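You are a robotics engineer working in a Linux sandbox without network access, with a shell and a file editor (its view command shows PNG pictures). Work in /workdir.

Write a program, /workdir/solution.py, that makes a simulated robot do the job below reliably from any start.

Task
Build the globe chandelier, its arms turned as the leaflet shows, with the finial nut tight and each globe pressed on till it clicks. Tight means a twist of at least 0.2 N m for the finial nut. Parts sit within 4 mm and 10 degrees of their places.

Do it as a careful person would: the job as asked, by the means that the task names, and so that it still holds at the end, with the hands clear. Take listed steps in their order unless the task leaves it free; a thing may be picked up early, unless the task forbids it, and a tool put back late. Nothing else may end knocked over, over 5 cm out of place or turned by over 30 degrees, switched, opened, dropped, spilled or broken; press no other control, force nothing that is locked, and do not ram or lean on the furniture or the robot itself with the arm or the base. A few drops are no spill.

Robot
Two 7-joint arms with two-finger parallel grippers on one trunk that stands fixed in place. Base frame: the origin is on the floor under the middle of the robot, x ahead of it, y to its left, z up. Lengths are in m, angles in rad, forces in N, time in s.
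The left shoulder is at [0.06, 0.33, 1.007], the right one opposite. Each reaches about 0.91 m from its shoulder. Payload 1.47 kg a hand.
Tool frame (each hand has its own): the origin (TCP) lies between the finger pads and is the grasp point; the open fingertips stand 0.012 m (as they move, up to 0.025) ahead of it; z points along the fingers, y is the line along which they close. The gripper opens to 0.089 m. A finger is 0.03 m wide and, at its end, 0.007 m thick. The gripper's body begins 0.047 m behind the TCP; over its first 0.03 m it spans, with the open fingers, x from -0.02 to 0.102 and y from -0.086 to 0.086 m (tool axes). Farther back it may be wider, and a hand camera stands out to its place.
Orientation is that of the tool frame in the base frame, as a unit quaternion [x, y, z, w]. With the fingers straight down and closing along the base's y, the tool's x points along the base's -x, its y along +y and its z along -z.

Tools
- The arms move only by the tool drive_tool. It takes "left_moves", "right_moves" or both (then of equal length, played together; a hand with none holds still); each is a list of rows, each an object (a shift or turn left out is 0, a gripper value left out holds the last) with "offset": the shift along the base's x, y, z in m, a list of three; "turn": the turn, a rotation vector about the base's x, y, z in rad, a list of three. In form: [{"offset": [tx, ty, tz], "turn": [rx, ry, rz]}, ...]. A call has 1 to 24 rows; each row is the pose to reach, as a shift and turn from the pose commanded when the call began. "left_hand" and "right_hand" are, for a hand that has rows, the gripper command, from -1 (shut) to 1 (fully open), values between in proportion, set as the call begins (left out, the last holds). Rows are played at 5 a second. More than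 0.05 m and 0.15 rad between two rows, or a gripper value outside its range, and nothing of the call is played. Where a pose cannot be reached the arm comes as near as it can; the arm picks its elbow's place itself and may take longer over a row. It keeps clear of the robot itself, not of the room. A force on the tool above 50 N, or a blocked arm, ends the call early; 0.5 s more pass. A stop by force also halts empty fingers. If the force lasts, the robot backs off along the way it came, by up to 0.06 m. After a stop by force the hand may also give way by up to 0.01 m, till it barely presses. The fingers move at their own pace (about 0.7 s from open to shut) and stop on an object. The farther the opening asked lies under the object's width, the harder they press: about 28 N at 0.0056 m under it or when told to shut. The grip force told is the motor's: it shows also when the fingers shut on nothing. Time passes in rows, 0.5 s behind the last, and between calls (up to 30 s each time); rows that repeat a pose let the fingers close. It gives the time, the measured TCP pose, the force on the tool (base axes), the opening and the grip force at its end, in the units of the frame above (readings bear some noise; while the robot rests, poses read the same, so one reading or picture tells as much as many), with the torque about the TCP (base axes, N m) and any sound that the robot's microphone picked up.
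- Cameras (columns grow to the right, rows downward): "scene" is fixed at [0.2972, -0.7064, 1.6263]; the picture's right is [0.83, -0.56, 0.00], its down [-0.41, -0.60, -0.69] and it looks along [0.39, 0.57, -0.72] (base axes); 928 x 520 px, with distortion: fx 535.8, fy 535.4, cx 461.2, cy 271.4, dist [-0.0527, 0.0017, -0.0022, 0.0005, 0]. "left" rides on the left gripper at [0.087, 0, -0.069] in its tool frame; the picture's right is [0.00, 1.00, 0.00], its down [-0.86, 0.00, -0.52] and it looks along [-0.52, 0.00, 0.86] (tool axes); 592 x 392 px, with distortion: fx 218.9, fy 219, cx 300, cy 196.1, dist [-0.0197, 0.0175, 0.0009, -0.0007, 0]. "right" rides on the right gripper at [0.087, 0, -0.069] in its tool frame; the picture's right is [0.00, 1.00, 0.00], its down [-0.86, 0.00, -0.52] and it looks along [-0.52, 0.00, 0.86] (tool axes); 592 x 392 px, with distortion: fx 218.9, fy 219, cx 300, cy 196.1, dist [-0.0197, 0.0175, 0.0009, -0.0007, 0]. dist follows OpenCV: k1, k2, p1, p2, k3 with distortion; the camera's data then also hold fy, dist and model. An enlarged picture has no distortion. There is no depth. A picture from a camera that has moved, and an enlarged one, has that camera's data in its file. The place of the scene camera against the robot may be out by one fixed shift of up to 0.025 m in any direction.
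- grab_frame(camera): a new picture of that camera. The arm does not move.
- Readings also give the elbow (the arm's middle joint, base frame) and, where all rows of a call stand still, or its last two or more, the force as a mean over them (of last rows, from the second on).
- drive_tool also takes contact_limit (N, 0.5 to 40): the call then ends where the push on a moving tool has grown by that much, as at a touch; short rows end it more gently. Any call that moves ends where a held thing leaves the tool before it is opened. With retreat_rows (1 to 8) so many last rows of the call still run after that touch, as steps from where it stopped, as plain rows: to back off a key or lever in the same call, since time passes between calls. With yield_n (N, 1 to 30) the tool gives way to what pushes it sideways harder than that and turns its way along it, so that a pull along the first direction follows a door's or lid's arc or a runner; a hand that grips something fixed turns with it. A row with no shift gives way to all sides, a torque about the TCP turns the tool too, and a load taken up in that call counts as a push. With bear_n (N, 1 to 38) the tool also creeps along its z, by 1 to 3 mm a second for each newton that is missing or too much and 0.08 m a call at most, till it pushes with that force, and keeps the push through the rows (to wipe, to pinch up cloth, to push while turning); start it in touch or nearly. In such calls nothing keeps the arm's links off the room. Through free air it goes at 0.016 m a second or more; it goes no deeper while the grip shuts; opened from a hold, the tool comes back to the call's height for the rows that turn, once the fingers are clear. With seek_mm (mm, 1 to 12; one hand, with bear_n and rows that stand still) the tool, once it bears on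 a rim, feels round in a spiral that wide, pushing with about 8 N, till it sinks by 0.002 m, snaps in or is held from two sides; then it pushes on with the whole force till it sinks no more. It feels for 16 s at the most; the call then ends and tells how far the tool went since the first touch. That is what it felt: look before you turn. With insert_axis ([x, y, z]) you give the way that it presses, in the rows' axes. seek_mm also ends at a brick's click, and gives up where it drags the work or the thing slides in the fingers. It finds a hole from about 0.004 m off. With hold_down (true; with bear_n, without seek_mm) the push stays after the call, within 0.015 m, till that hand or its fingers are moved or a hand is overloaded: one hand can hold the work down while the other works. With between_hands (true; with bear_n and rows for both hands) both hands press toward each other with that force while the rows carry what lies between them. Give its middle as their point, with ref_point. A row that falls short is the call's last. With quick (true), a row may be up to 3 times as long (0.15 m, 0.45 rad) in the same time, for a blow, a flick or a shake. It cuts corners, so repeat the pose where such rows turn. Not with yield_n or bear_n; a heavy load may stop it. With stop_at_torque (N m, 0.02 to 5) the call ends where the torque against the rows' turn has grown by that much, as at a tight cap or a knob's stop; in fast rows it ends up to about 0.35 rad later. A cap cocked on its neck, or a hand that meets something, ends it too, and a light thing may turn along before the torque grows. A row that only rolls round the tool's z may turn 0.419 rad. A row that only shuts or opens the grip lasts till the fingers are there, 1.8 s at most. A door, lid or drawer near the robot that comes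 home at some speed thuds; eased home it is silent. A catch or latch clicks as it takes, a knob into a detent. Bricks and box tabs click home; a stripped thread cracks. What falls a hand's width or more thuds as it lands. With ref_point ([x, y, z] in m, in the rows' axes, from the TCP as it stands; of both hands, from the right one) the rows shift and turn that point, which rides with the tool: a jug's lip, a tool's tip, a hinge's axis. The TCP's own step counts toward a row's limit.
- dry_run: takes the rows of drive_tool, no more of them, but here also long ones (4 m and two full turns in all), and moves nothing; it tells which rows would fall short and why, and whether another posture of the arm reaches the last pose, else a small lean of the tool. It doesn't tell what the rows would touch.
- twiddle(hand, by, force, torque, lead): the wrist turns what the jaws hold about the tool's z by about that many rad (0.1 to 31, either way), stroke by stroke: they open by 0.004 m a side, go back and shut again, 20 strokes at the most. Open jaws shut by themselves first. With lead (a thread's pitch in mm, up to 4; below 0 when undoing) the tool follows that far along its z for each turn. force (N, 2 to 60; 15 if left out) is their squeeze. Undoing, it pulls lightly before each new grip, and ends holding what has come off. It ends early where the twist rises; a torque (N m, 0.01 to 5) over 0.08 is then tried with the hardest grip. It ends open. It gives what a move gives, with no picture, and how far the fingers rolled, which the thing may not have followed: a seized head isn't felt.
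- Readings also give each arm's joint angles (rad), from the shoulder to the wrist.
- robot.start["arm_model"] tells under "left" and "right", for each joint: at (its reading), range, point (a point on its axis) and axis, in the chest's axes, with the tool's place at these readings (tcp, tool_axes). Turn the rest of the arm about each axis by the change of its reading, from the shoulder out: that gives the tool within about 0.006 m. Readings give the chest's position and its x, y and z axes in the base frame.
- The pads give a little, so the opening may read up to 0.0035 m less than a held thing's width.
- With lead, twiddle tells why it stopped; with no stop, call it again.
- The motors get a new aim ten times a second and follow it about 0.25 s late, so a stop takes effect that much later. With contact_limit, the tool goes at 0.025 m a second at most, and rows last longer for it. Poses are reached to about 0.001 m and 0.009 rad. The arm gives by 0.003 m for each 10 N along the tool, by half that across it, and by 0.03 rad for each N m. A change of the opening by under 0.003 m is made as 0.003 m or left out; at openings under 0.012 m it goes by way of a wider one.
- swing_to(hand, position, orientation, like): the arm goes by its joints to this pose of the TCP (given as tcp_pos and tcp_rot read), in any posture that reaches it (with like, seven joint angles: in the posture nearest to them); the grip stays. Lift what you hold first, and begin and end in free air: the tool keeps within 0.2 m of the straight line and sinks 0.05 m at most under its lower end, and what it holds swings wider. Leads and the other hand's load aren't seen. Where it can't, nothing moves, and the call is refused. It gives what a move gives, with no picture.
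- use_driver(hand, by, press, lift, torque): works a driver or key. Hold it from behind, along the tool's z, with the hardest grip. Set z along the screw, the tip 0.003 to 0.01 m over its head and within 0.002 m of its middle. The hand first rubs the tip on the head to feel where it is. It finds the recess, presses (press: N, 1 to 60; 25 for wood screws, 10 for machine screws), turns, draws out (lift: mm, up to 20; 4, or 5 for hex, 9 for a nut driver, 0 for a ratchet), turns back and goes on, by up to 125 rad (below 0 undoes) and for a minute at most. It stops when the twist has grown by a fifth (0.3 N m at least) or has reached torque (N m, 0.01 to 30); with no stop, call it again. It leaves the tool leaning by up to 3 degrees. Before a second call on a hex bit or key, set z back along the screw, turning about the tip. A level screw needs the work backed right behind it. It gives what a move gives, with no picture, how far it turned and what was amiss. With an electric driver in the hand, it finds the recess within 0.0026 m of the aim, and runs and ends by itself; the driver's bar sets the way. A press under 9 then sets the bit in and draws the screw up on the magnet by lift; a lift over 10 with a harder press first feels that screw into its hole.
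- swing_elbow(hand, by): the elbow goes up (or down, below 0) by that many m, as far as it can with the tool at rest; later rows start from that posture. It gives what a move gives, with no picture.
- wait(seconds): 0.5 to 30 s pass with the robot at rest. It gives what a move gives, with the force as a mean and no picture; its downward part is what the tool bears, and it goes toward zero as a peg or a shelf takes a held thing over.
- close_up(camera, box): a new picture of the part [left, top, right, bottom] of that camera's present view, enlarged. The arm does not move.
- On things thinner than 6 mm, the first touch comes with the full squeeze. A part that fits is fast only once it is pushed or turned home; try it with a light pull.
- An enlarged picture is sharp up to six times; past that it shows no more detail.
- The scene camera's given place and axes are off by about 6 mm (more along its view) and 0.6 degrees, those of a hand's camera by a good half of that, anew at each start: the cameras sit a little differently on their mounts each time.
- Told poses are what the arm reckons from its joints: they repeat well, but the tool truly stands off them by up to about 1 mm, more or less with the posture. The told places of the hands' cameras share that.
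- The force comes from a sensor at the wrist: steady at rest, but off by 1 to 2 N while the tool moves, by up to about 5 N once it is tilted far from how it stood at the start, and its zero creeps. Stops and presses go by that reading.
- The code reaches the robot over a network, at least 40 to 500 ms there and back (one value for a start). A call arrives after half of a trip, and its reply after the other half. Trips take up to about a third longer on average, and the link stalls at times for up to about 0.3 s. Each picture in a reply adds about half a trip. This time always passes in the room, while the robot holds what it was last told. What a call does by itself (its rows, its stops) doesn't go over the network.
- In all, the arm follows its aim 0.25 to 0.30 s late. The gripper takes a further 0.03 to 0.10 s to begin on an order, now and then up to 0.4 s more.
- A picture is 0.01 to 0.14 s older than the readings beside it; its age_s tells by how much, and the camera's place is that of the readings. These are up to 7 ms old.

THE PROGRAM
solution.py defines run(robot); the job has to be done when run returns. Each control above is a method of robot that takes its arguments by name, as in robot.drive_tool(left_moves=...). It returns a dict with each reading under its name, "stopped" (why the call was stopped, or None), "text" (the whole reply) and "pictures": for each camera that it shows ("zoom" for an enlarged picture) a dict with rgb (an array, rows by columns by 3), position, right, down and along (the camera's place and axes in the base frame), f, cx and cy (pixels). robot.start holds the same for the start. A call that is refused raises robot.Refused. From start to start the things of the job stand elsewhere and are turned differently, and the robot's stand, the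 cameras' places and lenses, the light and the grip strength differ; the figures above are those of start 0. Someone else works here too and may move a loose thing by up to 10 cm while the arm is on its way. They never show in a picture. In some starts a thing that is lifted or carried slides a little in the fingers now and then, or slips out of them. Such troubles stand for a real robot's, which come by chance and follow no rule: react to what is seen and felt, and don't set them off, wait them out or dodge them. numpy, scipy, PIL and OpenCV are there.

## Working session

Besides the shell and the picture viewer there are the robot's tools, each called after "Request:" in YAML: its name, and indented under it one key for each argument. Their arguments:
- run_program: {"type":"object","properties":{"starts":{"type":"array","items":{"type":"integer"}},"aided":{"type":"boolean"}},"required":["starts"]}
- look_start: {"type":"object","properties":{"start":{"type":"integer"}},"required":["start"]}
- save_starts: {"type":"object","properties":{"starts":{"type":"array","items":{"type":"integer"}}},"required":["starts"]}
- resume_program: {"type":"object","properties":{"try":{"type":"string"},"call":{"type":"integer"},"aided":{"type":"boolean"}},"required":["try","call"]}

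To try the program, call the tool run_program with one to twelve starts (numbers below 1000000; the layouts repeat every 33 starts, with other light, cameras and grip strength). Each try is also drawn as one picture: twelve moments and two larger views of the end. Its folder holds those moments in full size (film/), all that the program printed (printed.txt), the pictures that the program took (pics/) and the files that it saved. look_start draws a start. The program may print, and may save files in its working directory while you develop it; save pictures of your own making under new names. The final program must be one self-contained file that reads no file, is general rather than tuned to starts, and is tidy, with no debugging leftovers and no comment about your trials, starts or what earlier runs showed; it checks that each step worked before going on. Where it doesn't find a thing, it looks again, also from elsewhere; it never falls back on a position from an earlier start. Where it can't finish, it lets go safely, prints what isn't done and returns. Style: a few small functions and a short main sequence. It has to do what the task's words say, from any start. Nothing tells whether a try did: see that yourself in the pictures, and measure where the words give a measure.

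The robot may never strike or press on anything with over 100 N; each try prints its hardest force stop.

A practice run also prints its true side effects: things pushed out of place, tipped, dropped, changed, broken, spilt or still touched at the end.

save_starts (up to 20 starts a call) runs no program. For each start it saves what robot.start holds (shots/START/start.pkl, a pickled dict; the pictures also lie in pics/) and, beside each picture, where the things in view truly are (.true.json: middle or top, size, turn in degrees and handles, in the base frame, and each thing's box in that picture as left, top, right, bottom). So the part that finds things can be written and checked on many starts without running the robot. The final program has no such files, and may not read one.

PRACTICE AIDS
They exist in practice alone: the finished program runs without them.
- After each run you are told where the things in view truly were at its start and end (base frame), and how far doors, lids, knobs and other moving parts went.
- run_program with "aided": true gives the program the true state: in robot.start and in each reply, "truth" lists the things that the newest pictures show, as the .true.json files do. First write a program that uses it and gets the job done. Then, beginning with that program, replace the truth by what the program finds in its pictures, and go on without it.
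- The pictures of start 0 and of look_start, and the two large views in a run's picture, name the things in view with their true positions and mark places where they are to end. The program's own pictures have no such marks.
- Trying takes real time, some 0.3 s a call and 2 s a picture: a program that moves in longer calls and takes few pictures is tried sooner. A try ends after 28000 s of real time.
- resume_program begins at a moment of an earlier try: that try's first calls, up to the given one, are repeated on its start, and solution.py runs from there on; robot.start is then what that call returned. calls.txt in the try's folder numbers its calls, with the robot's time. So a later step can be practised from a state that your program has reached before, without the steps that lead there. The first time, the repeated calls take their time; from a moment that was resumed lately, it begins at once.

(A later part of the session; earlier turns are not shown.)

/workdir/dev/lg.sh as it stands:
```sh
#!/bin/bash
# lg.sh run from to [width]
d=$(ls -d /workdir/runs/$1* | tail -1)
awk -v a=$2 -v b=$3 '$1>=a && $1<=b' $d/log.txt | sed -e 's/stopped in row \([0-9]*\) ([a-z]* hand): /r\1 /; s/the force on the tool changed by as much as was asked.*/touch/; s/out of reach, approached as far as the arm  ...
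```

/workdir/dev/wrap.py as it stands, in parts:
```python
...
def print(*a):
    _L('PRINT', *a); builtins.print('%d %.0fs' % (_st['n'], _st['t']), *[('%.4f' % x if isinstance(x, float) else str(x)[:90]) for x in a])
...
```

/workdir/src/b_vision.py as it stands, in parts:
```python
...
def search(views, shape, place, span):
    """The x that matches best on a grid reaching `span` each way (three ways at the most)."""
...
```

Request:
run_program:
  starts: [84,66,68,69,70,71,72,73,74,75,77,81]
  aided: true

```text
start 84: the program ran to its end; ended at 690 s after 482 calls; force stops 0; side effects: none; picture: runs/023_start84/film.png
truly, at the start (base frame, m): chandelier stem middle [0.69, 0.025, 0.835], turned -55.0 degrees; long brass arm middle [0.681, 0.301, 0.76], turned 2.0 degrees; spacer sleeve middle [0.625, -0.46, 0.755], turned -95.0 degrees; medium brass arm middle [0.785, 0.395, 0.76], turned -4.0 degrees; spacer sleeve middle [0.669, -0.444, 0.755], turned -99.0 degrees; short brass arm middle [0.66, 0.182, 0.76], turned 4.0 degrees; opal globe middle [0.569, -0.25, 0.775], turned -90.0 degrees; opal globe middle [0.654, -0.25, 0.775], turned -90.0 degrees; opal globe middle [0.739, -0.25, 0.775], turned -90.0 degrees; opal globe middle [0.569, -0.335, 0.775], turned -90.0 degrees; opal globe middle [0.654, -0.335, 0.775], turned -90.0 degrees; opal globe middle [0.739, -0.335, 0.775], turned -90.0 degrees; finial nut middle [0.711, -0.417, 0.753], turned -91.0 degrees
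truly, at the end (base frame, m): chandelier stem middle [0.579, -0.051, 0.835], turned -20.0 degrees; long brass arm middle [0.579, -0.051, 0.82], turned -80.0 degrees; spacer sleeve middle [0.579, -0.051, 0.835], turned 139.0 degrees; medium brass arm middle [0.788, 0.597, 0.757], turned -4.0 degrees; spacer sleeve middle [0.669, -0.444, 0.755], turned -99.0 degrees; short brass arm middle [0.66, 0.182, 0.76], turned 4.0 degrees; opal globe middle [0.569, -0.25, 0.775], turned -90.0 degrees; opal globe middle [0.654, -0.25, 0.775], turned -90.0 degrees; opal globe middle [0.739, -0.25, 0.775], turned -90.0 degrees; opal globe middle [0.569, -0.335, 0.775], turned -90.0 degrees; opal globe middle [0.654, -0.335, 0.775], turned -90.0 degrees; opal globe middle [0.739, -0.335, 0.775], turned -90.0 degrees; finial nut middle [0.711, -0.417, 0.753], turned -91.0 degrees
155 268s Trying again: a move stopped in row 5 (left hand): the held thing left the tool; the comma
201 326s Trying again: the medium arm is not where it should be.
250 387s Trying again: the medium arm is not where it should be.
294 443s Trying again: the medium arm is not where it should be.
343 507s Trying again: the medium arm is not where it should be.
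388 564s Trying again: the medium arm is not where it should be.
437 627s Trying again: the medium arm is not where it should be.
480 682s Stopped: the medium arm is not where it should be. Not done: putting on the medium arm, pu

start 66: the program ran to its end; ended at 1107 s after 554 calls; force stops 0; side effects: none; picture: runs/023_start66/film.png
truly, at the start (base frame, m): chandelier stem middle [0.739, 0.041, 0.835], turned -73.0 degrees; long brass arm middle [0.69, 0.315, 0.76], turned -2.0 degrees; spacer sleeve middle [0.576, -0.455, 0.755], turned -101.0 degrees; medium brass arm middle [0.728, 0.425, 0.76], turned 7.0 degrees; spacer sleeve middle [0.71, -0.396, 0.755], turned -92.0 degrees; short brass arm middle [0.673, 0.242, 0.76], turned 8.0 degrees; opal globe middle [0.569, -0.25, 0.775], turned -90.0 degrees; opal globe middle [0.654, -0.25, 0.775], turned -90.0 degrees; opal globe middle [0.739, -0.25, 0.775], turned -90.0 degrees; opal globe middle [0.569, -0.335, 0.775], turned -90.0 degrees; opal globe middle [0.654, -0.335, 0.775], turned -90.0 degrees; opal globe middle [0.739, -0.335, 0.775], turned -90.0 degrees; finial nut middle [0.758, -0.461, 0.753], turned -103.0 degrees
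truly, at the end (base frame, m): chandelier stem middle [0.567, -0.051, 0.835], turned -80.0 degrees; long brass arm middle [0.567, -0.051, 0.82], turned -80.0 degrees; spacer sleeve middle [0.567, -0.05, 0.835], turned -102.0 degrees; medium brass arm middle [0.567, -0.051, 0.87], turned -21.0 degrees; short brass arm middle [0.567, -0.051, 0.92], turned 38.0 degrees; opal globe middle [0.542, 0.097, 0.849], turned 130.0 degrees; opal globe middle [0.593, -0.199, 0.849], turned -80.0 degrees; opal globe middle [0.46, -0.01, 0.899], turned -169.0 degrees; opal globe middle [0.675, -0.092, 0.899], turned 9.0 degrees; opal globe middle [0.63, -0.001, 0.949], turned 101.0 degrees
552 1102s The chandelier is built.

start 68: the program ran to its end; ended at 985 s after 545 calls; force stops 0; side effects: none; picture: runs/023_start68/film.png
truly, at the start (base frame, m): chandelier stem middle [0.7, -0.043, 0.835], turned -89.0 degrees; long brass arm middle [0.749, 0.302, 0.76], turned 3.0 degrees; spacer sleeve middle [0.537, -0.406, 0.755], turned -80.0 degrees; medium brass arm middle [0.697, 0.417, 0.76], turned 11.0 degrees; spacer sleeve middle [0.603, -0.448, 0.755], turned -90.0 degrees; short brass arm middle [0.748, 0.165, 0.76], turned 2.0 degrees; opal globe middle [0.569, -0.25, 0.775], turned -90.0 degrees; opal globe middle [0.654, -0.25, 0.775], turned -90.0 degrees; opal globe middle [0.739, -0.25, 0.775], turned -90.0 degrees; opal globe middle [0.569, -0.335, 0.775], turned -90.0 degrees; opal globe middle [0.654, -0.335, 0.775], turned -90.0 degrees; opal globe middle [0.739, -0.335, 0.775], turned -90.0 degrees; finial nut middle [0.726, -0.449, 0.753], turned -64.0 degrees
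truly, at the end (base frame, m): chandelier stem middle [0.57, -0.052, 0.835], turned -79.0 degrees; long brass arm middle [0.57, -0.052, 0.82], turned -79.0 degrees; medium brass arm middle [0.57, -0.052, 0.87], turned -19.0 degrees; spacer sleeve middle [0.57, -0.052, 0.835], turned -142.0 degrees; short brass arm middle [0.57, -0.052, 0.92], turned 39.0 degrees; opal globe middle [0.542, 0.095, 0.849], turned 131.0 degrees; opal globe middle [0.598, -0.2, 0.849], turned -79.0 degrees; opal globe middle [0.461, -0.014, 0.899], turned -168.0 degrees; opal globe middle [0.678, -0.09, 0.899], turned 41.0 degrees; opal globe middle [0.632, -0.002, 0.949], turned 42.0 degrees
110 166s Trying again: the sleeve is not in the fingers.
543 981s The chandelier is built.

start 69: the program ran to its end; ended at 1006 s after 561 calls; force stops 0; side effects: none; picture: runs/023_start69/film.png
truly, at the start (base frame, m): chandelier stem middle [0.673, -0.019, 0.835], turned -83.0 degrees; long brass arm middle [0.754, 0.291, 0.76], turned 1.0 degrees; spacer sleeve middle [0.592, -0.413, 0.755], turned -116.0 degrees; medium brass arm middle [0.666, 0.382, 0.76], turned 18.0 degrees; spacer sleeve middle [0.72, -0.427, 0.755], turned -92.0 degrees; short brass arm middle [0.739, 0.149, 0.76], turned -32.0 degrees; opal globe middle [0.57, -0.249, 0.775], turned -86.0 degrees; opal globe middle [0.654, -0.25, 0.775], turned -90.0 degrees; opal globe middle [0.739, -0.25, 0.775], turned -90.0 degrees; opal globe middle [0.569, -0.337, 0.775], turned -85.0 degrees; opal globe middle [0.654, -0.335, 0.775], turned -90.0 degrees; opal globe middle [0.738, -0.337, 0.775], turned -91.0 degrees; finial nut middle [0.766, -0.453, 0.753], turned -105.0 degrees
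truly, at the end (base frame, m): chandelier stem middle [0.572, -0.05, 0.835], turned -79.0 degrees; long brass arm middle [0.573, -0.05, 0.82], turned -79.0 degrees; spacer sleeve middle [0.573, -0.051, 0.885], turned -106.0 degrees; medium brass arm middle [0.573, -0.05, 0.87], turned -20.0 degrees; spacer sleeve middle [0.573, -0.051, 0.835], turned -122.0 degrees; short brass arm middle [0.572, -0.051, 0.92], turned 39.0 degrees; opal globe middle [0.545, 0.097, 0.849], turned 135.0 degrees; opal globe middle [0.6, -0.198, 0.849], turned -80.0 degrees; opal globe middle [0.465, -0.01, 0.899], turned 161.0 degrees; opal globe middle [0.68, -0.09, 0.899], turned 44.0 degrees; opal globe middle [0.634, 0.0, 0.949], turned 39.0 degrees; finial nut middle [0.572, -0.05, 0.933], turned -115.0 degrees
559 1002s The chandelier is built.

start 70: the program ran to its end; ended at 902 s after 527 calls; force stops 0; side effects: none; picture: runs/023_start70/film.png
truly, at the start (base frame, m): chandelier stem middle [0.694, 0.026, 0.835], turned -72.0 degrees; long brass arm middle [0.752, 0.324, 0.76], turned -1.0 degrees; spacer sleeve middle [0.571, -0.409, 0.755], turned -77.0 degrees; medium brass arm middle [0.656, 0.418, 0.76], turned 16.0 degrees; spacer sleeve middle [0.645, -0.401, 0.755], turned -95.0 degrees; short brass arm middle [0.763, 0.199, 0.76], turned 14.0 degrees; opal globe middle [0.569, -0.25, 0.775], turned -90.0 degrees; opal globe middle [0.654, -0.249, 0.775], turned -97.0 degrees; opal globe middle [0.739, -0.25, 0.775], turned -90.0 degrees; opal globe middle [0.569, -0.335, 0.775], turned -90.0 degrees; opal globe middle [0.654, -0.335, 0.775], turned -90.0 degrees; opal globe middle [0.739, -0.335, 0.775], turned -90.0 degrees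; finial nut middle [0.727, -0.427, 0.753], turned -67.0 degrees
truly, at the end (base frame, m): chandelier stem middle [0.563, -0.051, 0.835], turned -79.0 degrees; long brass arm middle [0.563, -0.05, 0.82], turned -79.0 degrees; spacer sleeve middle [0.563, -0.051, 0.835], turned -61.0 degrees; medium brass arm middle [0.563, -0.051, 0.87], turned -19.0 degrees; spacer sleeve middle [0.563, -0.051, 0.885], turned -85.0 degrees; short brass arm middle [0.563, -0.051, 0.92], turned 40.0 degrees; opal globe middle [0.534, 0.097, 0.849], turned 131.0 degrees; opal globe middle [0.593, -0.198, 0.849], turned -86.0 degrees; opal globe middle [0.455, -0.012, 0.899], turned 162.0 degrees; opal globe middle [0.672, -0.089, 0.899], turned 40.0 degrees; opal globe middle [0.502, -0.102, 0.949], turned -124.0 degrees; opal globe middle [0.625, 0.001, 0.949], turned 41.0 degrees; finial nut middle [0.563, -0.051, 0.933], turned -77.0 degrees
525 898s The chandelier is built.

start 71: the program ran to its end; ended at 943 s after 525 calls; force stops 1, the hardest at 50 N; side effects: none; picture: runs/023_start71/film.png
truly, at the start (base frame, m): chandelier stem middle [0.737, 0.005, 0.835], turned -77.0 degrees; long brass arm middle [0.754, 0.306, 0.76], turned -1.0 degrees; spacer sleeve middle [0.549, -0.448, 0.755], turned -65.0 degrees; medium brass arm middle [0.668, 0.429, 0.76], turned 22.0 degrees; spacer sleeve middle [0.729, -0.403, 0.755], turned -81.0 degrees; short brass arm middle [0.677, 0.204, 0.76], turned -16.0 degrees; opal globe middle [0.569, -0.25, 0.775], turned -90.0 degrees; opal globe middle [0.654, -0.25, 0.775], turned -90.0 degrees; opal globe middle [0.739, -0.25, 0.775], turned -90.0 degrees; opal globe middle [0.569, -0.335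, 0.775], turned -90.0 degrees; opal globe middle [0.654, -0.335, 0.775], turned -90.0 degrees; opal globe middle [0.739, -0.335, 0.775], turned -90.0 degrees; finial nut middle [0.736, -0.461, 0.753], turned -88.0 degrees
truly, at the end (base frame, m): chandelier stem middle [0.571, -0.049, 0.835], turned -79.0 degrees; long brass arm middle [0.571, -0.049, 0.82], turned -79.0 degrees; spacer sleeve middle [0.571, -0.05, 0.835], turned -58.0 degrees; medium brass arm middle [0.571, -0.049, 0.87], turned -20.0 degrees; spacer sleeve middle [0.571, -0.049, 0.885], turned -71.0 degrees; short brass arm middle [0.571, -0.049, 0.92], turned 41.0 degrees; opal globe middle [0.542, 0.098, 0.849], turned 131.0 degrees; opal globe middle [0.6, -0.196, 0.849], turned -79.0 degrees; opal globe middle [0.462, -0.011, 0.899], turned 161.0 degrees; opal globe middle [0.679, -0.087, 0.899], turned 40.0 degrees; opal globe middle [0.51, -0.101, 0.949], turned 176.0 degrees; opal globe middle [0.631, 0.003, 0.949], turned 41.0 degrees; finial nut middle [0.571, -0.049, 0.933], turned -99.0 degrees
523 939s The chandelier is built.

start 72: the program ran to its end; ended at 1010 s after 549 calls; force stops 0; side effects: none; picture: runs/023_start72/film.png
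truly, at the start (base frame, m): chandelier stem middle [0.709, -0.031, 0.835], turned -84.0 degrees; long brass arm middle [0.689, 0.302, 0.76], turned -3.0 degrees; spacer sleeve middle [0.704, -0.473, 0.755], turned -70.0 degrees; medium brass arm middle [0.633, 0.391, 0.76], turned 14.0 degrees; spacer sleeve middle [0.651, -0.46, 0.755], turned -85.0 degrees; short brass arm middle [0.603, 0.182, 0.76], turned -9.0 degrees; opal globe middle [0.569, -0.25, 0.775], turned -90.0 degrees; opal globe middle [0.654, -0.25, 0.775], turned -90.0 degrees; opal globe middle [0.739, -0.25, 0.775], turned -90.0 degrees; opal globe middle [0.569, -0.335, 0.775], turned -90.0 degrees; opal globe middle [0.654, -0.335, 0.775], turned -90.0 degrees; opal globe middle [0.739, -0.335, 0.775], turned -90.0 degrees; finial nut middle [0.825, -0.329, 0.753], turned -99.0 degrees
truly, at the end (base frame, m): chandelier stem middle [0.578, -0.047, 0.835], turned -80.0 degrees; long brass arm middle [0.578, -0.047, 0.82], turned -82.0 degrees; medium brass arm middle [0.578, -0.047, 0.87], turned -22.0 degrees; spacer sleeve middle [0.578, -0.047, 0.835], turned -132.0 degrees; short brass arm middle [0.578, -0.047, 0.92], turned -142.0 degrees; opal globe middle [0.556, 0.102, 0.849], turned 130.0 degrees; opal globe middle [0.6, -0.195, 0.849], turned -80.0 degrees; opal globe middle [0.472, -0.004, 0.899], turned 161.0 degrees; opal globe middle [0.685, -0.09, 0.899], turned 43.0 degrees; opal globe middle [0.641, 0.002, 0.949], turned 35.0 degrees; finial nut middle [0.578, -0.047, 0.933], turned -113.0 degrees
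547 1006s The chandelier is built.

start 73: the program ran to its end; ended at 1208 s after 544 calls; force stops 0; side effects: none; picture: runs/023_start73/film.png
truly, at the start (base frame, m): chandelier stem middle [0.7, 0.038, 0.835], turned -102.0 degrees; long brass arm middle [0.697, 0.312, 0.76], turned 4.0 degrees; spacer sleeve middle [0.582, -0.442, 0.755], turned -81.0 degrees; medium brass arm middle [0.661, 0.413, 0.76], turned -12.0 degrees; spacer sleeve middle [0.665, -0.412, 0.755], turned -59.0 degrees; short brass arm middle [0.707, 0.227, 0.76], turned 12.0 degrees; opal globe middle [0.569, -0.25, 0.775], turned -90.0 degrees; opal globe middle [0.654, -0.25, 0.775], turned -90.0 degrees; opal globe middle [0.739, -0.25, 0.775], turned -90.0 degrees; opal globe middle [0.569, -0.335, 0.775], turned -90.0 degrees; opal globe middle [0.654, -0.335, 0.775], turned -90.0 degrees; opal globe middle [0.739, -0.335, 0.775], turned -90.0 degrees; finial nut middle [0.738, -0.427, 0.753], turned -117.0 degrees
truly, at the end (base frame, m): chandelier stem middle [0.569, -0.049, 0.835], turned -80.0 degrees; long brass arm middle [0.569, -0.05, 0.82], turned -80.0 degrees; medium brass arm middle [0.569, -0.05, 0.87], turned -21.0 degrees; spacer sleeve middle [0.57, -0.049, 0.835], turned 139.0 degrees; short brass arm middle [0.569, -0.049, 0.92], turned 39.0 degrees; opal globe middle [0.544, 0.098, 0.849], turned 130.0 degrees; opal globe middle [0.594, -0.197, 0.849], turned -80.0 degrees; opal globe middle [0.462, -0.008, 0.899], turned 161.0 degrees; opal globe middle [0.677, -0.091, 0.899], turned -21.0 degrees; opal globe middle [0.632, 0.001, 0.949], turned 47.0 degrees
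542 1202s The chandelier is built.

start 74: the program ran to its end; ended at 1035 s after 550 calls; force stops 0; side effects: none; picture: runs/023_start74/film.png
truly, at the start (base frame, m): chandelier stem middle [0.749, 0.024, 0.835], turned -99.0 degrees; long brass arm middle [0.69, 0.315, 0.76], turned -2.0 degrees; spacer sleeve middle [0.574, -0.417, 0.755], turned -75.0 degrees; medium brass arm middle [0.721, 0.409, 0.76], turned 6.0 degrees; spacer sleeve middle [0.665, -0.438, 0.755], turned -115.0 degrees; short brass arm middle [0.735, 0.211, 0.76], turned 20.0 degrees; opal globe middle [0.569, -0.25, 0.775], turned -90.0 degrees; opal globe middle [0.654, -0.25, 0.775], turned -90.0 degrees; opal globe middle [0.739, -0.25, 0.775], turned -90.0 degrees; opal globe middle [0.569, -0.335, 0.775], turned -90.0 degrees; opal globe middle [0.654, -0.335, 0.775], turned -90.0 degrees; opal globe middle [0.739, -0.335, 0.775], turned -90.0 degrees; finial nut middle [0.737, -0.427, 0.753], turned -53.0 degrees
truly, at the end (base frame, m): chandelier stem middle [0.572, -0.051, 0.835], turned -80.0 degrees; long brass arm middle [0.572, -0.051, 0.82], turned -80.0 degrees; spacer sleeve middle [0.573, -0.051, 0.885], turned -65.0 degrees; medium brass arm middle [0.572, -0.051, 0.87], turned -20.0 degrees; spacer sleeve middle [0.572, -0.051, 0.835], turned -160.0 degrees; short brass arm middle [0.572, -0.051, 0.92], turned 39.0 degrees; opal globe middle [0.547, 0.097, 0.849], turned 130.0 degrees; opal globe middle [0.597, -0.199, 0.849], turned -81.0 degrees; opal globe middle [0.464, -0.011, 0.899], turned -169.0 degrees; opal globe middle [0.68, -0.091, 0.899], turned 39.0 degrees; opal globe middle [0.51, -0.102, 0.949], turned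 -125.0 degrees; opal globe middle [0.634, 0.0, 0.949], turned 70.0 degrees; finial nut middle [0.572, -0.051, 0.933], turned -58.0 degrees
137 233s Trying again: the medium arm is not in the fingers.
548 1030s The chandelier is built.

start 75: the program ran to its end; ended at 1019 s after 570 calls; force stops 0; side effects: none; picture: runs/023_start75/film.png
truly, at the start (base frame, m): chandelier stem middle [0.682, 0.025, 0.835], turned -83.0 degrees; long brass arm middle [0.699, 0.305, 0.76], turned 5.0 degrees; spacer sleeve middle [0.567, -0.441, 0.755], turned -61.0 degrees; medium brass arm middle [0.64, 0.41, 0.76], turned 3.0 degrees; spacer sleeve middle [0.715, -0.439, 0.755], turned -66.0 degrees; short brass arm middle [0.734, 0.229, 0.76], turned 4.0 degrees; opal globe middle [0.569, -0.25, 0.775], turned -90.0 degrees; opal globe middle [0.654, -0.25, 0.775], turned -90.0 degrees; opal globe middle [0.739, -0.25, 0.775], turned -90.0 degrees; opal globe middle [0.569, -0.335, 0.775], turned -90.0 degrees; opal globe middle [0.654, -0.335, 0.775], turned -90.0 degrees; opal globe middle [0.739, -0.335, 0.775], turned -90.0 degrees; finial nut middle [0.77, -0.443, 0.753], turned -79.0 degrees
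truly, at the end (base frame, m): chandelier stem middle [0.58, -0.051, 0.835], turned -80.0 degrees; long brass arm middle [0.58, -0.051, 0.82], turned -81.0 degrees; spacer sleeve middle [0.581, -0.051, 0.885], turned -59.0 degrees; medium brass arm middle [0.58, -0.051, 0.87], turned -21.0 degrees; spacer sleeve middle [0.58, -0.051, 0.835], turned 179.0 degrees; short brass arm middle [0.58, -0.051, 0.92], turned 40.0 degrees; opal globe middle [0.556, 0.097, 0.849], turned 131.0 degrees; opal globe middle [0.605, -0.199, 0.849], turned -80.0 degrees; opal globe middle [0.473, -0.01, 0.899], turned 167.0 degrees; opal globe middle [0.688, -0.091, 0.899], turned 40.0 degrees; opal globe middle [0.642, 0.0, 0.949], turned 40.0 degrees; finial nut middle [0.58, -0.051, 0.933], turned -87.0 degrees
568 1014s The chandelier is built.

start 77: the program ran to its end; ended at 1090 s after 580 calls; force stops 0; side effects: none; picture: runs/023_start77/film.png
truly, at the start (base frame, m): chandelier stem middle [0.731, 0.024, 0.835], turned -114.0 degrees; long brass arm middle [0.664, 0.327, 0.76], turned 1.0 degrees; spacer sleeve middle [0.562, -0.464, 0.755], turned -70.0 degrees; medium brass arm middle [0.676, 0.395, 0.76], turned -3.0 degrees; spacer sleeve middle [0.771, -0.405, 0.755], turned -84.0 degrees; short brass arm middle [0.707, 0.209, 0.76], turned 13.0 degrees; opal globe middle [0.569, -0.25, 0.775], turned -90.0 degrees; opal globe middle [0.654, -0.25, 0.775], turned -90.0 degrees; opal globe middle [0.739, -0.25, 0.775], turned -90.0 degrees; opal globe middle [0.569, -0.335, 0.775], turned -90.0 degrees; opal globe middle [0.654, -0.335, 0.775], turned -90.0 degrees; opal globe middle [0.739, -0.335, 0.775], turned -90.0 degrees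; finial nut middle [0.695, -0.407, 0.753], turned -88.0 degrees
truly, at the end (base frame, m): chandelier stem middle [0.573, -0.051, 0.835], turned -80.0 degrees; long brass arm middle [0.573, -0.051, 0.82], turned -80.0 degrees; medium brass arm middle [0.573, -0.051, 0.87], turned -21.0 degrees; short brass arm middle [0.573, -0.051, 0.92], turned 38.0 degrees; opal globe middle [0.546, 0.097, 0.849], turned 131.0 degrees; opal globe middle [0.6, -0.198, 0.849], turned -79.0 degrees; opal globe middle [0.466, -0.009, 0.899], turned 161.0 degrees; opal globe middle [0.68, -0.093, 0.899], turned 40.0 degrees; opal globe middle [0.636, -0.002, 0.949], turned 41.0 degrees; finial nut middle [0.573, -0.051, 0.933], turned -100.0 degrees
204 326s Trying again: the sleeve is not in the fingers.
578 1086s The chandelier is built.

start 81: the program ran to its end; ended at 1001 s after 552 calls; force stops 0; side effects: none; picture: runs/023_start81/film.png
truly, at the start (base frame, m): chandelier stem middle [0.733, 0.046, 0.835], turned -109.0 degrees; long brass arm middle [0.692, 0.318, 0.76], turned -2.0 degrees; spacer sleeve middle [0.535, -0.417, 0.755], turned -75.0 degrees; medium brass arm middle [0.734, 0.429, 0.76], turned 25.0 degrees; spacer sleeve middle [0.586, -0.414, 0.755], turned -62.0 degrees; short brass arm middle [0.691, 0.22, 0.76], turned -9.0 degrees; opal globe middle [0.569, -0.25, 0.775], turned -90.0 degrees; opal globe middle [0.654, -0.25, 0.775], turned -90.0 degrees; opal globe middle [0.739, -0.25, 0.775], turned -90.0 degrees; opal globe middle [0.569, -0.335, 0.775], turned -90.0 degrees; opal globe middle [0.654, -0.335, 0.775], turned -90.0 degrees; opal globe middle [0.739, -0.335, 0.775], turned -90.0 degrees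; finial nut middle [0.734, -0.422, 0.753], turned -87.0 degrees
truly, at the end (base frame, m): chandelier stem middle [0.572, -0.049, 0.835], turned -80.0 degrees; long brass arm middle [0.572, -0.049, 0.82], turned -79.0 degrees; medium brass arm middle [0.572, -0.05, 0.87], turned -21.0 degrees; spacer sleeve middle [0.573, -0.05, 0.835], turned 157.0 degrees; short brass arm middle [0.572, -0.049, 0.92], turned 39.0 degrees; opal globe middle [0.544, 0.098, 0.849], turned 130.0 degrees; opal globe middle [0.6, -0.197, 0.849], turned -81.0 degrees; opal globe middle [0.465, -0.009, 0.899], turned 166.0 degrees; opal globe middle [0.68, -0.09, 0.899], turned 39.0 degrees; opal globe middle [0.635, 0.001, 0.949], turned 32.0 degrees; finial nut middle [0.572, -0.049, 0.933], turned -90.0 degrees
203 322s Trying again: the short arm is not where it should be.
550 997s The chandelier is built.
```

```bash
cd /workdir
dev/lg.sh 023_start84 128 205 220 | grep -v "FAIL" | cut -c1-220
```

```text
128 222s r travel<look_past_load [ 0.5846 -0.0801 0.9814] y-80 l0.2 F [-0.6,0.2,-0.6] T [-0.02,-0.08,0.0] g 0.0236 q 0.5 0.4 -1.3 
130 222s FIT sight stem [129,130] (0.5788 -0.0513 0.7401 y99.8 r-0.0 p0.0) q0.91 d [-0.4 0.6 0.1] truth [0.579,-0.051] z0.740 y-20 t0
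131 222s FIT check_hold sleeve [131] (0.5843 -0.0816 0.9475 y-80.1 r-0.2 p-0.7) q1.00 d [ 1. -0.4 0.9] truth [0.584,-0.081] z0.946 y149 t0
132 225s r lower<put_on [ 0.5794 -0.0498 0.9688] y-80 l0.5 F [-0.2,0.0,-0.1] T [0.01,-0.03,0.01] g 0.0236 q 0.5 0.4 -1.3 
133 230s r lower<put_on [ 0.5791 -0.0503 0.8868] y-80 l0.5 F [-0.6,0.0,-0.2] T [0.0,-0.08,0.01] g 0.0236 q 0.5 0.5 -1.3 
134 231s r grip<release [ 0.5791 -0.0503 0.887 ] y-80 l0.5 F [-0.5,0.0,0.1] T [0.0,-0.08,0.01] g 0.0497 q 0.5 0.5 -1.3 
135 233s r travel<seen_on_seat [ 0.5785 -0.0503 1.0154] y-80 l0.5 F [-0.4,-0.1,-0.3] T [0.01,-0.07,0.0] g 0.0497 q 0.5 0.4 -1.3 
136 233s FIT seen_on_seat sleeve [136] (0.5790 -0.0518 0.8199 y-80.2 r0.0 p-0.0) q0.80 d [ 0.5 0.1 -0.1] truth [0.579,-0.051] z0.820 y139 t0
137 236s r travel<park [ 0.4599 -0.3595 1.03 ] y-45 l0.3 F [-0.6,0.3,-0.1] T [-0.02,-0.09,0.0] g 0.0497 q 0.2 -0.3 -2.4 
138 237s l grip<release [0.46 0.3602 1.0309] y45 l0.2 F [0.7,-0.3,-0.3] T [0.04,0.09,0.01] g 0.0887 q -0.0 -0.3 -2.4 
139 239s l travel<find [0.6002 0.3296 1.0287] y20 l0.2 F [0.9,-0.4,-0.6] T [0.07,0.13,0.0] g 0.0887 q 0.0 0.2 -2.8 
140 239s SPOT medium arm ['0.796 0.394 -3','0.894 0.388 -3','0.696 0.182 3','0.666 0.180 3','0.684 0.400 -3']
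142 239s FIT find medium arm [141,142] (0.7857 0.3945 0.7419 y-3.9 r0.0 p-0.0) q0.93 d [-10.3 -0. 1.9] truth [0.785,0.395] z0.740 y-4 t0
143 244s l grip<release [0.5999 0.3298 1.0292] y20 l0.1 F [0.6,-0.2,-0.6] T [0.03,0.09,0.0] g 0.0356 q 0.0 0.2 -2.8 
144 246s l travel<take [0.7147 0.398 1.0165] y-4 l0.4 F [1.1,0.5,0.5] T [-0.07,0.17,0.01] g 0.0356 q -0.5 0.9 -3.1 
145 253s l swing<travel [0.7147 0.3939 1.0151] y-4 l0.4 F [0.9,0.0,-0.3] T [0.01,0.13,0.01] g 0.0356 q 0.2 0.8 2.8 
146 255s l travel<take [0.7459 0.398 0.8492] y-4 l0.3 F [0.8,-0.4,-0.7] T [0.08,0.13,0.01] g 0.0356 q 0.2 1.0 2.7 
148 255s FIT take medium arm [147,148] (0.7847 0.3948 0.7420 y-4.0 r0.0 p-0.0) q0.91 d [-1. 0.3 0.1] truth [0.785,0.395] z0.740 y-4 t0
149 258s l grip<take [0.746 0.3975 0.8497] y-4 l0.4 F [1.0,-0.4,-0.5] T [0.07,0.15,0.01] g 0.0229 q 0.2 1.0 2.7 
150 259s l take<pick_up [0.7248 0.3991 0.8201] y-4 l0.5 F [1.0,-0.2,-0.5] T [0.02,0.15,0.01] g 0.0229 q 0.3 1.0 2.7 
151 262s l take<pick_up [0.7247 0.3987 0.7696] y-4 l0.2 F [0.5,-0.4,-0.3] T [0.07,0.07,0.02] g 0.0229 q 0.3 1.0 2.7 
152 263s l grip<take [0.7246 0.3987 0.7692] y-4 l0.2 F [0.2,-0.7,0.2] T [0.05,0.31,0.05] g 0.0121 q 0.3 1.0 2.7 
153 264s l take<pick_up [0.7244 0.3986 0.7747] y-4 l0.3 F [1.0,-0.1,-2.4] T [0.03,0.25,0.01] g 0.0121 q 0.3 1.0 2.7 
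154 266s l take<pick_up [0.7248 0.399 0.849 ] y-4 l0.3 F [0.9,-0.1,-2.2] T [0.04,0.24,0.01] g 0.0121 q 0.3 0.9 2.7 
155 268s l travel<look_past_load [0.7132 0.3977 1.016 ] y-4 l0.1 F [0.9,-0.4,-0.2] T [0.06,0.13,0.0] g 0.0 q 0.2 0.8 2.8 STOP r5 the held thing left the tool; the commanded pose is now the measured one {'heard': 'thud'}
155 268s PRINT Trying again: a move r5 the held thing left the tool; the commanded pose is now the measured one.
156 269s l grip<release [0.7133 0.3978 1.0161] y-4 l0.1 F [1.3,-0.4,-0.8] T [0.06,0.19,0.0] g 0.036 q 0.2 0.8 2.8 
157 274s l travel<park [0.5699 0.3767 1.0237] y-179 l0.2 F [1.3,-0.6,-0.3] T [0.1,0.19,0.01] g 0.036 q 0.2 0.1 -0.1 
158 278s l travel<park [0.4599 0.3598 1.0292] y45 l0.1 F [1.1,-0.4,-0.9] T [0.06,0.15,0.01] g 0.036 q 0.3 -0.3 -2.3 
159 280s l swing<park [0.4599 0.36 1.03 ] y45 l0.1 F [0.9,-0.4,-0.7] T [0.07,0.13,0.01] g 0.036 q -0.0 -0.3 -2.4 
160 281s l grip<release [0.4599 0.3601 1.0301] y45 l0.1 F [1.0,-0.3,-0.7] T [0.06,0.14,0.01] g 0.0884 q -0.0 -0.3 -2.4 
161 283s l travel<find [0.6007 0.3297 1.0304] y20 l0.1 F [0.7,-0.2,-0.6] T [0.04,0.11,0.0] g 0.0884 q 0.0 0.2 -2.8 
162 283s SPOT medium arm ['0.798 0.590 0','0.696 0.182 3','0.666 0.180 3','0.896 0.586 3','0.998 0.584 0','0.678 0.698 -90']
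164 283s FIT find medium arm [163,164] (0.7908 0.5922 0.7407 y-3.1 r-0.0 p0.0) q0.59 d [-7.2 2.2 0.7] truth [0.788,0.597] z0.737 y-4 t90
175 296s l travel<find [0.6001 0.0396 1.03 ] y0 l0.2 F [1.0,0.0,-0.7] T [0.01,0.15,0.01] g 0.0884 q 0.4 0.5 -2.6 
176 296s SPOT medium arm ['0.646 0.180 6','0.694 0.182 3','0.886 0.590 3','0.788 0.698 -90','0.912 0.692 87']
185 307s l travel<find [0.5999 0.5003 1.0295] y45 l0.2 F [0.8,-0.2,-0.9] T [0.05,0.13,0.0] g 0.0884 q -0.2 0.3 -2.7 
186 307s SPOT medium arm ['0.774 0.586 -3','0.978 0.580 0','0.902 0.584 0']
188 307s FIT find medium arm [187,188] (0.7899 0.5864 0.7413 y-3.7 r-0.0 p0.0) q0.53 d [15.9 1.3 1.3] truth [0.788,0.597] z0.737 y-4 t90
192 307s FIT find medium arm [191,192] (0.9019 0.5792 0.7410 y-3.9 r0.0 p0.0) q0.45 d [-0.1 -4.8 1. ] truth [0.788,0.597] z0.737 y-4 t90
193 315s l travel<find [0.6206 0.33 1.0306] y110 l0.0 F [1.0,-0.4,-0.6] T [0.04,0.15,0.01] g 0.0884 q 0.2 0.3 -1.3 
194 315s SPOT medium arm ['0.794 0.590 0','0.904 0.586 0','0.678 0.698 -90']
196 315s FIT find medium arm [195,196] (0.7885 0.5922 0.7414 y-3.2 r0.0 p0.0) q0.73 d [-5.5 2.2 1.4] truth [0.788,0.597] z0.737 y-4 t90
197 320s l grip<release [0.6202 0.3298 1.0306] y110 l0.2 F [1.0,-0.3,-0.6] T [0.04,0.14,0.01] g 0.0544 q 0.2 0.3 -1.3 
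198 324s l travel<take [0.722 0.5965 1.0143] y177 l29.8 F [1.5,-0.8,-1.4] T [0.1,0.09,0.06] g 0.0544 q -0.2 0.5 -0.8 
199 326s l travel<take [0.7222 0.596 0.8418] y177 l29.9 F [1.4,-1.3,-1.4] T [0.16,0.09,0.1] g 0.0544 q -0.3 0.7 -1.0 
201 326s PRINT Trying again: the medium arm is not where it should be.
202 329s l travel<park [0.7221 0.5959 1.0146] y177 l29.8 F [2.1,-1.1,-2.1] T [0.14,0.13,0.1] g 0.0544 q -0.2 0.5 -0.8 
203 334s l travel<park [0.4599 0.3602 1.0305] y45 l0.2 F [0.8,-0.3,-0.9] T [0.04,0.12,0.02] g 0.0544 q 0.1 -0.3 -2.4 
204 335s l grip<release [0.4601 0.3599 1.0304] y45 l0.2 F [0.8,-0.5,-0.8] T [0.07,0.11,0.01] g 0.0884 q 0.1 -0.3 -2.4 
205 338s l travel<survey [ 0.547 -0.0284 1.0291] y8 l0.4 F [0.6,-0.2,-0.8] T [0.02,0.1,0.01] g 0.0884 q 0.5 0.5 -2.3 
```

View /workdir/runs/023_start84/film.png

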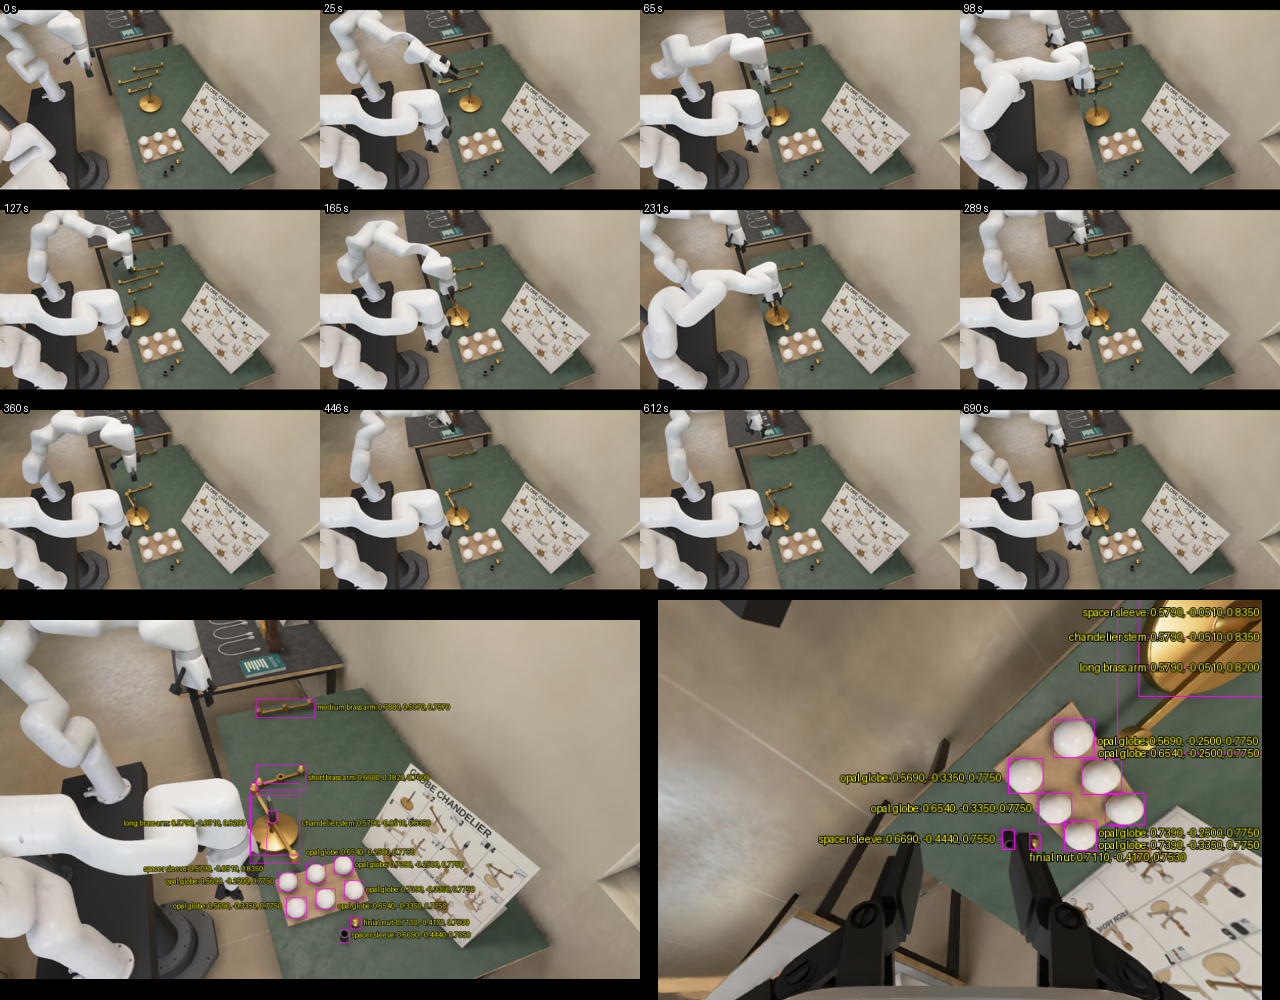

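```bash
cd /workdir; cat > dev/slips.py <<'EOF'
import sys,glob,re,numpy as np
n=0
for p in sys.argv[1:]:
  for d in sorted(glob.glob('/workdir/runs/%s_start*'%p)):
    n+=1; L=open(d+'/log.txt').read().splitlines()
    for i,l in enumerate(L):
        if 'held thing left' in l and 'PRINT' not in l or ('not in the fingers' in l and not any('held thing left' in x for x in L[i-5:i])):
            t=[x for x in L[:i] if 'FIT take' in x][-1]; g=[x for x in L[:i] if 'grip<take' in x][-1]
            part=re.search(r'FIT take ([a-z ]+) \[',t).group(1)
            nxt=[x for x in L[i:] if 'FIT find '+part in x and 'FAIL' not in x]
            P=lambda l:re.search(r'\[([-\d. ]+)\] y',l).group(1).split()
            tt=lambda l:re.search(r'truth (.*)',l).group(1) if 'truth' in l else ''
            print(d.split('/')[-1].replace('start',''),l.split()[0],part,'| grip z',P(g)[2],'g',re.search(r' g ([\d.]+)',g).group(1),'t',g.split()[1],'|',
                  (l.split()[1],l.split()[3],P(l)[2],re.search(r'row (\d+)',l).group(1),'thud' in l) if 'held thing' in l else 'MISS','|',tt(t),'->',tt(nxt[0]) if nxt else None)
print(n,'runs')
EOF
python dev/slips.py 014 016 017 018 019 021 023 2>&1 | cut -c1-230
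```

```text
014_0 73 long arm | grip z 0.769 g 0.0121 t 123s | ('125s', 'take<pick_up', '0.8458', '6', False) | [0.69, 0.315] z0.740 y-2 t0 -> [0.69, 0.314] z0.740 y-2 t0
014_0 93 long arm | grip z 0.7694 g 0.0121 t 154s | ('158s', 'travel<look_past_load', '0.9577', '4', True) | [0.69, 0.314] z0.740 y-2 t0 -> [0.692, 0.31] z0.740 y-3 t0
014_0 177 medium arm | grip z 0.7686 g 0.0121 t 322s | ('324s', 'take<pick_up', '0.8214', '5', False) | [0.728, 0.425] z0.740 y7 t0 -> [0.726, 0.426] z0.740 y7 t0
014_1 134 medium arm | grip z 0.7699 g 0.0122 t 211s | ('214s', 'travel<look_past_load', '0.8758', '1', False) | [0.686, 0.415] z0.740 y-11 t0 -> [0.687, 0.417] z0.740 y-8 t0
014_6 199 medium arm | grip z 0.7692 g 0.0 t 304s | MISS | [0.633, 0.391] z0.740 y14 t0 -> [0.631, 0.319] z0.740 y13 t0
016_11 161 medium arm | grip z 0.7687 g 0.012 t 232s | ('236s', 'travel<look_past_load', '0.9663', '4', True) | [0.676, 0.395] z0.740 y-3 t0 -> [0.678, 0.392] z0.740 y0 t0
016_12 107 sleeve | grip z 0.7766 g 0.0 t 158s | MISS | [0.617, -0.472] z0.740 y-79 t0 -> [0.555, -0.472] z0.740 y-79 t0
016_12 212 short arm | grip z 0.7772 g 0.0241 t 268s | MISS | [0.603, 0.158] z0.740 y18 t0 -> [0.603, 0.158] z0.740 y18 t0
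016_12 228 short arm | grip z 0.7772 g 0.0241 t 268s | MISS | [0.603, 0.158] z0.740 y18 t0 -> [0.603, 0.158] z0.740 y18 t0
016_12 248 short arm | grip z 0.7772 g 0.0241 t 268s | MISS | [0.603, 0.158] z0.740 y18 t0 -> [0.603, 0.158] z0.740 y18 t0
016_12 264 short arm | grip z 0.7772 g 0.0241 t 268s | MISS | [0.603, 0.158] z0.740 y18 t0 -> [0.603, 0.158] z0.740 y18 t0
016_12 284 short arm | grip z 0.7772 g 0.0241 t 268s | MISS | [0.603, 0.158] z0.740 y18 t0 -> [0.603, 0.158] z0.740 y18 t0
016_12 300 short arm | grip z 0.7772 g 0.0241 t 268s | MISS | [0.603, 0.158] z0.740 y18 t0 -> [0.603, 0.158] z0.740 y18 t0
016_12 320 short arm | grip z 0.7772 g 0.0241 t 268s | MISS | [0.603, 0.158] z0.740 y18 t0 -> [0.603, 0.158] z0.740 y18 t0
016_12 336 short arm | grip z 0.7772 g 0.0241 t 268s | MISS | [0.603, 0.158] z0.740 y18 t0 -> None
016_7 200 short arm | grip z 0.7693 g 0.012 t 284s | ('287s', 'travel<look_past_load', '1.0072', '5', True) | [0.707, 0.227] z0.740 y12 t0 -> [0.706, 0.228] z0.740 y14 t0
016_7 246 finial nut | grip z 0.77 g 0.0 t 343s | MISS | [0.738, -0.427] z0.740 y-117 t0 -> [0.771, -0.494] z0.740 y-116 t0
017_15 198 short arm | grip z 0.7682 g 0.0 t 359s | MISS | [0.691, 0.22] z0.740 y-9 t0 -> [0.697, 0.311] z0.740 y-7 t0
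017_16 227 short arm | grip z 0.7693 g 0.012 t 328s | ('361s', 'travel<park', '1.0183', '1', False) | [0.618, 0.243] z0.740 y13 t0 -> None
017_17 76 long arm | grip z 0.77 g 0.0121 t 123s | ('126s', 'take<pick_up', '0.8506', '5', False) | [0.709, 0.313] z0.740 y-5 t0 -> [0.706, 0.312] z0.740 y-4 t0
017_17 97 long arm | grip z 0.7696 g 0.0121 t 153s | ('157s', 'travel<look_past_load', '0.9603', '4', True) | [0.706, 0.312] z0.740 y-4 t0 -> [0.709, 0.307] z0.740 y-5 t0
017_18 146 medium arm | grip z 0.7695 g 0.012 t 216s | ('219s', 'take<pick_up', '0.82', '4', False) | [0.785, 0.395] z0.740 y-4 t0 -> [0.784, 0.394] z0.740 y-3 t0
017_18 167 medium arm | grip z 0.77 g 0.012 t 244s | ('247s', 'travel<look_past_load', '0.8583', '1', False) | [0.784, 0.394] z0.740 y-3 t0 -> [0.783, 0.393] z0.740 y-3 t0
017_47 499 short arm | grip z 0.7732 g 0.0332 t 756s | ('759s', 'take<fetch', '0.8531', '5', False) | [0.702, 0.136] z0.740 y9 t0 -> [0.716, 0.08] z0.740 y42 t0
018_16 156 medium arm | grip z 0.769 g 0.0 t 248s | MISS | [0.632, 0.415] z0.740 y0 t0 -> [0.723, 0.453] z0.740 y3 t0
018_36 171 medium arm | grip z 0.7696 g 0.0 t 253s | MISS | [0.666, 0.382] z0.740 y18 t0 -> [0.746, 0.34] z0.740 y19 t0
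018_40 241 short arm | grip z 0.7684 g 0.0121 t 352s | ('356s', 'travel<look_past_load', '0.9741', '4', True) | [0.707, 0.227] z0.740 y12 t0 -> [0.708, 0.227] z0.740 y20 t0
019_33 139 medium arm | grip z 0.7697 g 0.0122 t 217s | ('225s', 'travel<look_past_load', '1.0157', '6', True) | [0.728, 0.425] z0.740 y7 t0 -> [0.719, 0.266] z0.740 y1 t0
019_33 156 medium arm | grip z 0.7697 g 0.0122 t 217s | MISS | [0.719, 0.266] z0.740 y1 t0 -> [0.719, 0.266] z0.740 y1 t0
019_33 177 medium arm | grip z 0.7697 g 0.0122 t 217s | MISS | [0.719, 0.266] z0.740 y1 t0 -> [0.719, 0.266] z0.740 y1 t0
019_33 193 medium arm | grip z 0.7697 g 0.0122 t 217s | MISS | [0.719, 0.266] z0.740 y1 t0 -> [0.719, 0.266] z0.740 y1 t0
019_33 214 medium arm | grip z 0.7697 g 0.0122 t 217s | MISS | [0.719, 0.266] z0.740 y1 t0 -> [0.719, 0.266] z0.740 y1 t0
019_33 230 medium arm | grip z 0.7697 g 0.0122 t 217s | MISS | [0.719, 0.266] z0.740 y1 t0 -> [0.719, 0.266] z0.740 y1 t0
019_42 112 sleeve | grip z 0.7762 g 0.0 t 168s | MISS | [0.567, -0.441] z0.740 y-61 t0 -> [0.715, -0.439] z0.740 y-66 t0
019_49 192 short arm | grip z 0.7682 g 0.012 t 290s | ('294s', 'travel<look_past_load', '1.0159', '5', True) | [0.618, 0.243] z0.740 y13 t0 -> [0.613, 0.246] z0.740 y5 t0
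019_50 194 short arm | grip z 0.7706 g 0.012 t 321s | ('324s', 'take<pick_up', '0.8205', '4', False) | [0.68, 0.228] z0.740 y8 t0 -> [0.679, 0.227] z0.740 y8 t0
021_66 325 finial nut | grip z 0.8423 g 0.0378 t 912s | MISS | [0.564, -0.051] z0.920 y-138 t0 -> [0.564, -0.051] z0.920 y-138 t0
021_66 351 finial nut | grip z 0.8421 g 0.0378 t 961s | MISS | [0.564, -0.051] z0.920 y-138 t0 -> [0.564, -0.051] z0.920 y-138 t0
021_66 373 finial nut | grip z 0.8421 g 0.0378 t 1003s | MISS | [0.564, -0.051] z0.920 y-138 t0 -> [0.564, -0.051] z0.920 y-138 t0
021_66 416 finial nut | grip z 0.842 g 0.0378 t 1085s | MISS | [0.564, -0.051] z0.920 y-138 t0 -> [0.564, -0.051] z0.920 y-138 t0
021_66 444 finial nut | grip z 0.8416 g 0.0378 t 1133s | MISS | [0.564, -0.051] z0.920 y-138 t0 -> [0.564, -0.051] z0.920 y-138 t0
021_66 465 finial nut | grip z 0.8423 g 0.0378 t 1172s | MISS | [0.564, -0.051] z0.920 y-138 t0 -> None
021_80 164 medium arm | grip z 0.768 g 0.0 t 227s | MISS | [0.743, 0.413] z0.740 y5 t0 -> [0.778, 0.356] z0.740 y5 t0
021_84 126 long arm | grip z 0.7706 g 0.0121 t 189s | ('192s', 'take<pick_up', '0.8255', '4', False) | [0.681, 0.301] z0.740 y2 t0 -> [0.681, 0.301] z0.740 y3 t0
021_84 150 long arm | grip z 0.7701 g 0.0121 t 221s | ('224s', 'take<pick_up', '0.8508', '5', False) | [0.681, 0.301] z0.740 y3 t0 -> [0.683, 0.299] z0.740 y3 t0
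023_68 110 sleeve | grip z 0.7758 g 0.0 t 164s | MISS | [0.603, -0.448] z0.740 y-90 t0 -> [0.671, -0.443] z0.740 y-91 t0
023_74 137 medium arm | grip z 0.7702 g 0.0 t 230s | MISS | [0.721, 0.409] z0.740 y6 t0 -> [0.698, 0.315] z0.740 y6 t0
023_77 204 sleeve | grip z 0.7761 g 0.0 t 323s | MISS | [0.562, -0.464] z0.740 y-70 t0 -> [0.618, -0.495] z0.740 y-71 t0
023_84 155 medium arm | grip z 0.7692 g 0.0121 t 263s | ('268s', 'travel<look_past_load', '1.016', '5', True) | [0.785, 0.395] z0.740 y-4 t0 -> [0.788, 0.597] z0.737 y-4 t90
62 runs
```

```bash
cd /workdir; cat dev/e9.py; for d in runs/020*; do echo -n "$(basename $d): "; grep "FIT find" $d/log.txt | grep " arm" | tail -1 | sed -e 's/.*FIT find \([a-z ]*\) \[.*truth/\1/'; done; cd dev; python rf.py 023_start84 163 164 195 196 200 201
```

```text
# ---- experiment: drop the medium arm on or near the short one and take it again
def run(robot):
    left, right, chandelier = Hand(robot, "left"), Hand(robot, "right"), Chandelier()
    for hand in (right, left):
        hand.park()
    persist(bring_stem, left, chandelier)
    persist(calibrate, left, chandelier)
    persist(mount, left, chandelier, *STACK[0])
    rng = np.random.default_rng(int(robot.start['pictures']['left']['rgb'].sum()))
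    for k in range(6):
        try:
            short = find(left, SHORT, chandelier)[0]
        except Trouble:
            _L('EXP short lost'); return
        for attempt in range(3):
            try:
                pick_up(left, MEDIUM, chandelier); left.travel(left.aloft(left.place)); check_hold(left); _L('EXP taken', k, attempt); break
            except Trouble as t:
                _L('EXP failed', k, attempt, t)
                with suppress(Trouble): stand_clear(left)
        else:
            left.travel(lookouts(left, MEDIUM)[0]); left.overview([])
            _L('EXP truth', [(t['name'], t['centre'], t['yaw'], t['tilt']) for t in _st['truth'] if 'arm' in t['name']]); return
        at = short[:3, 3] + (rng.uniform(-.04, .04), rng.uniform(-.03, .03), 0); at[0] = np.clip(at[0], .62, .74); at[1] = np.clip(at[1], .2, .4)
        left.travel(left.aloft(pose(at, rng.uniform(-30, 30) * DEG * UP) @ inv(left.hold)))
        left.release(); left.order('wait', seconds=1)
        left.travel(lookouts(left, MEDIUM)[0]); left.overview([])
        _L('EXP dropped', k, [(t['name'][:5], t['centre'], t['yaw'], t['tilt']) for t in _st['truth'] if 'arm' in t['name'] and 'long' not in t['name']])
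020_start0: medium arm [0.647, 0.279] z0.739 y13 t90
020_start1: medium arm [0.657, 0.204] z0.736 y-23 t77
020_start11: medium arm [0.665, 0.198] z0.736 y0 t90
020_start17: medium arm [0.641, 0.418] z0.740 y13 t0
020_start4: medium arm [0.72, 0.204] z0.739 y-9 t8
020_start7: medium arm [0.67, 0.122] z0.737 y-20 t90
020_start8: medium arm [0.749, 0.258] z0.740 y-20 t180
020_start9: medium arm [0.745, 0.25] z0.739 y33 t10
```

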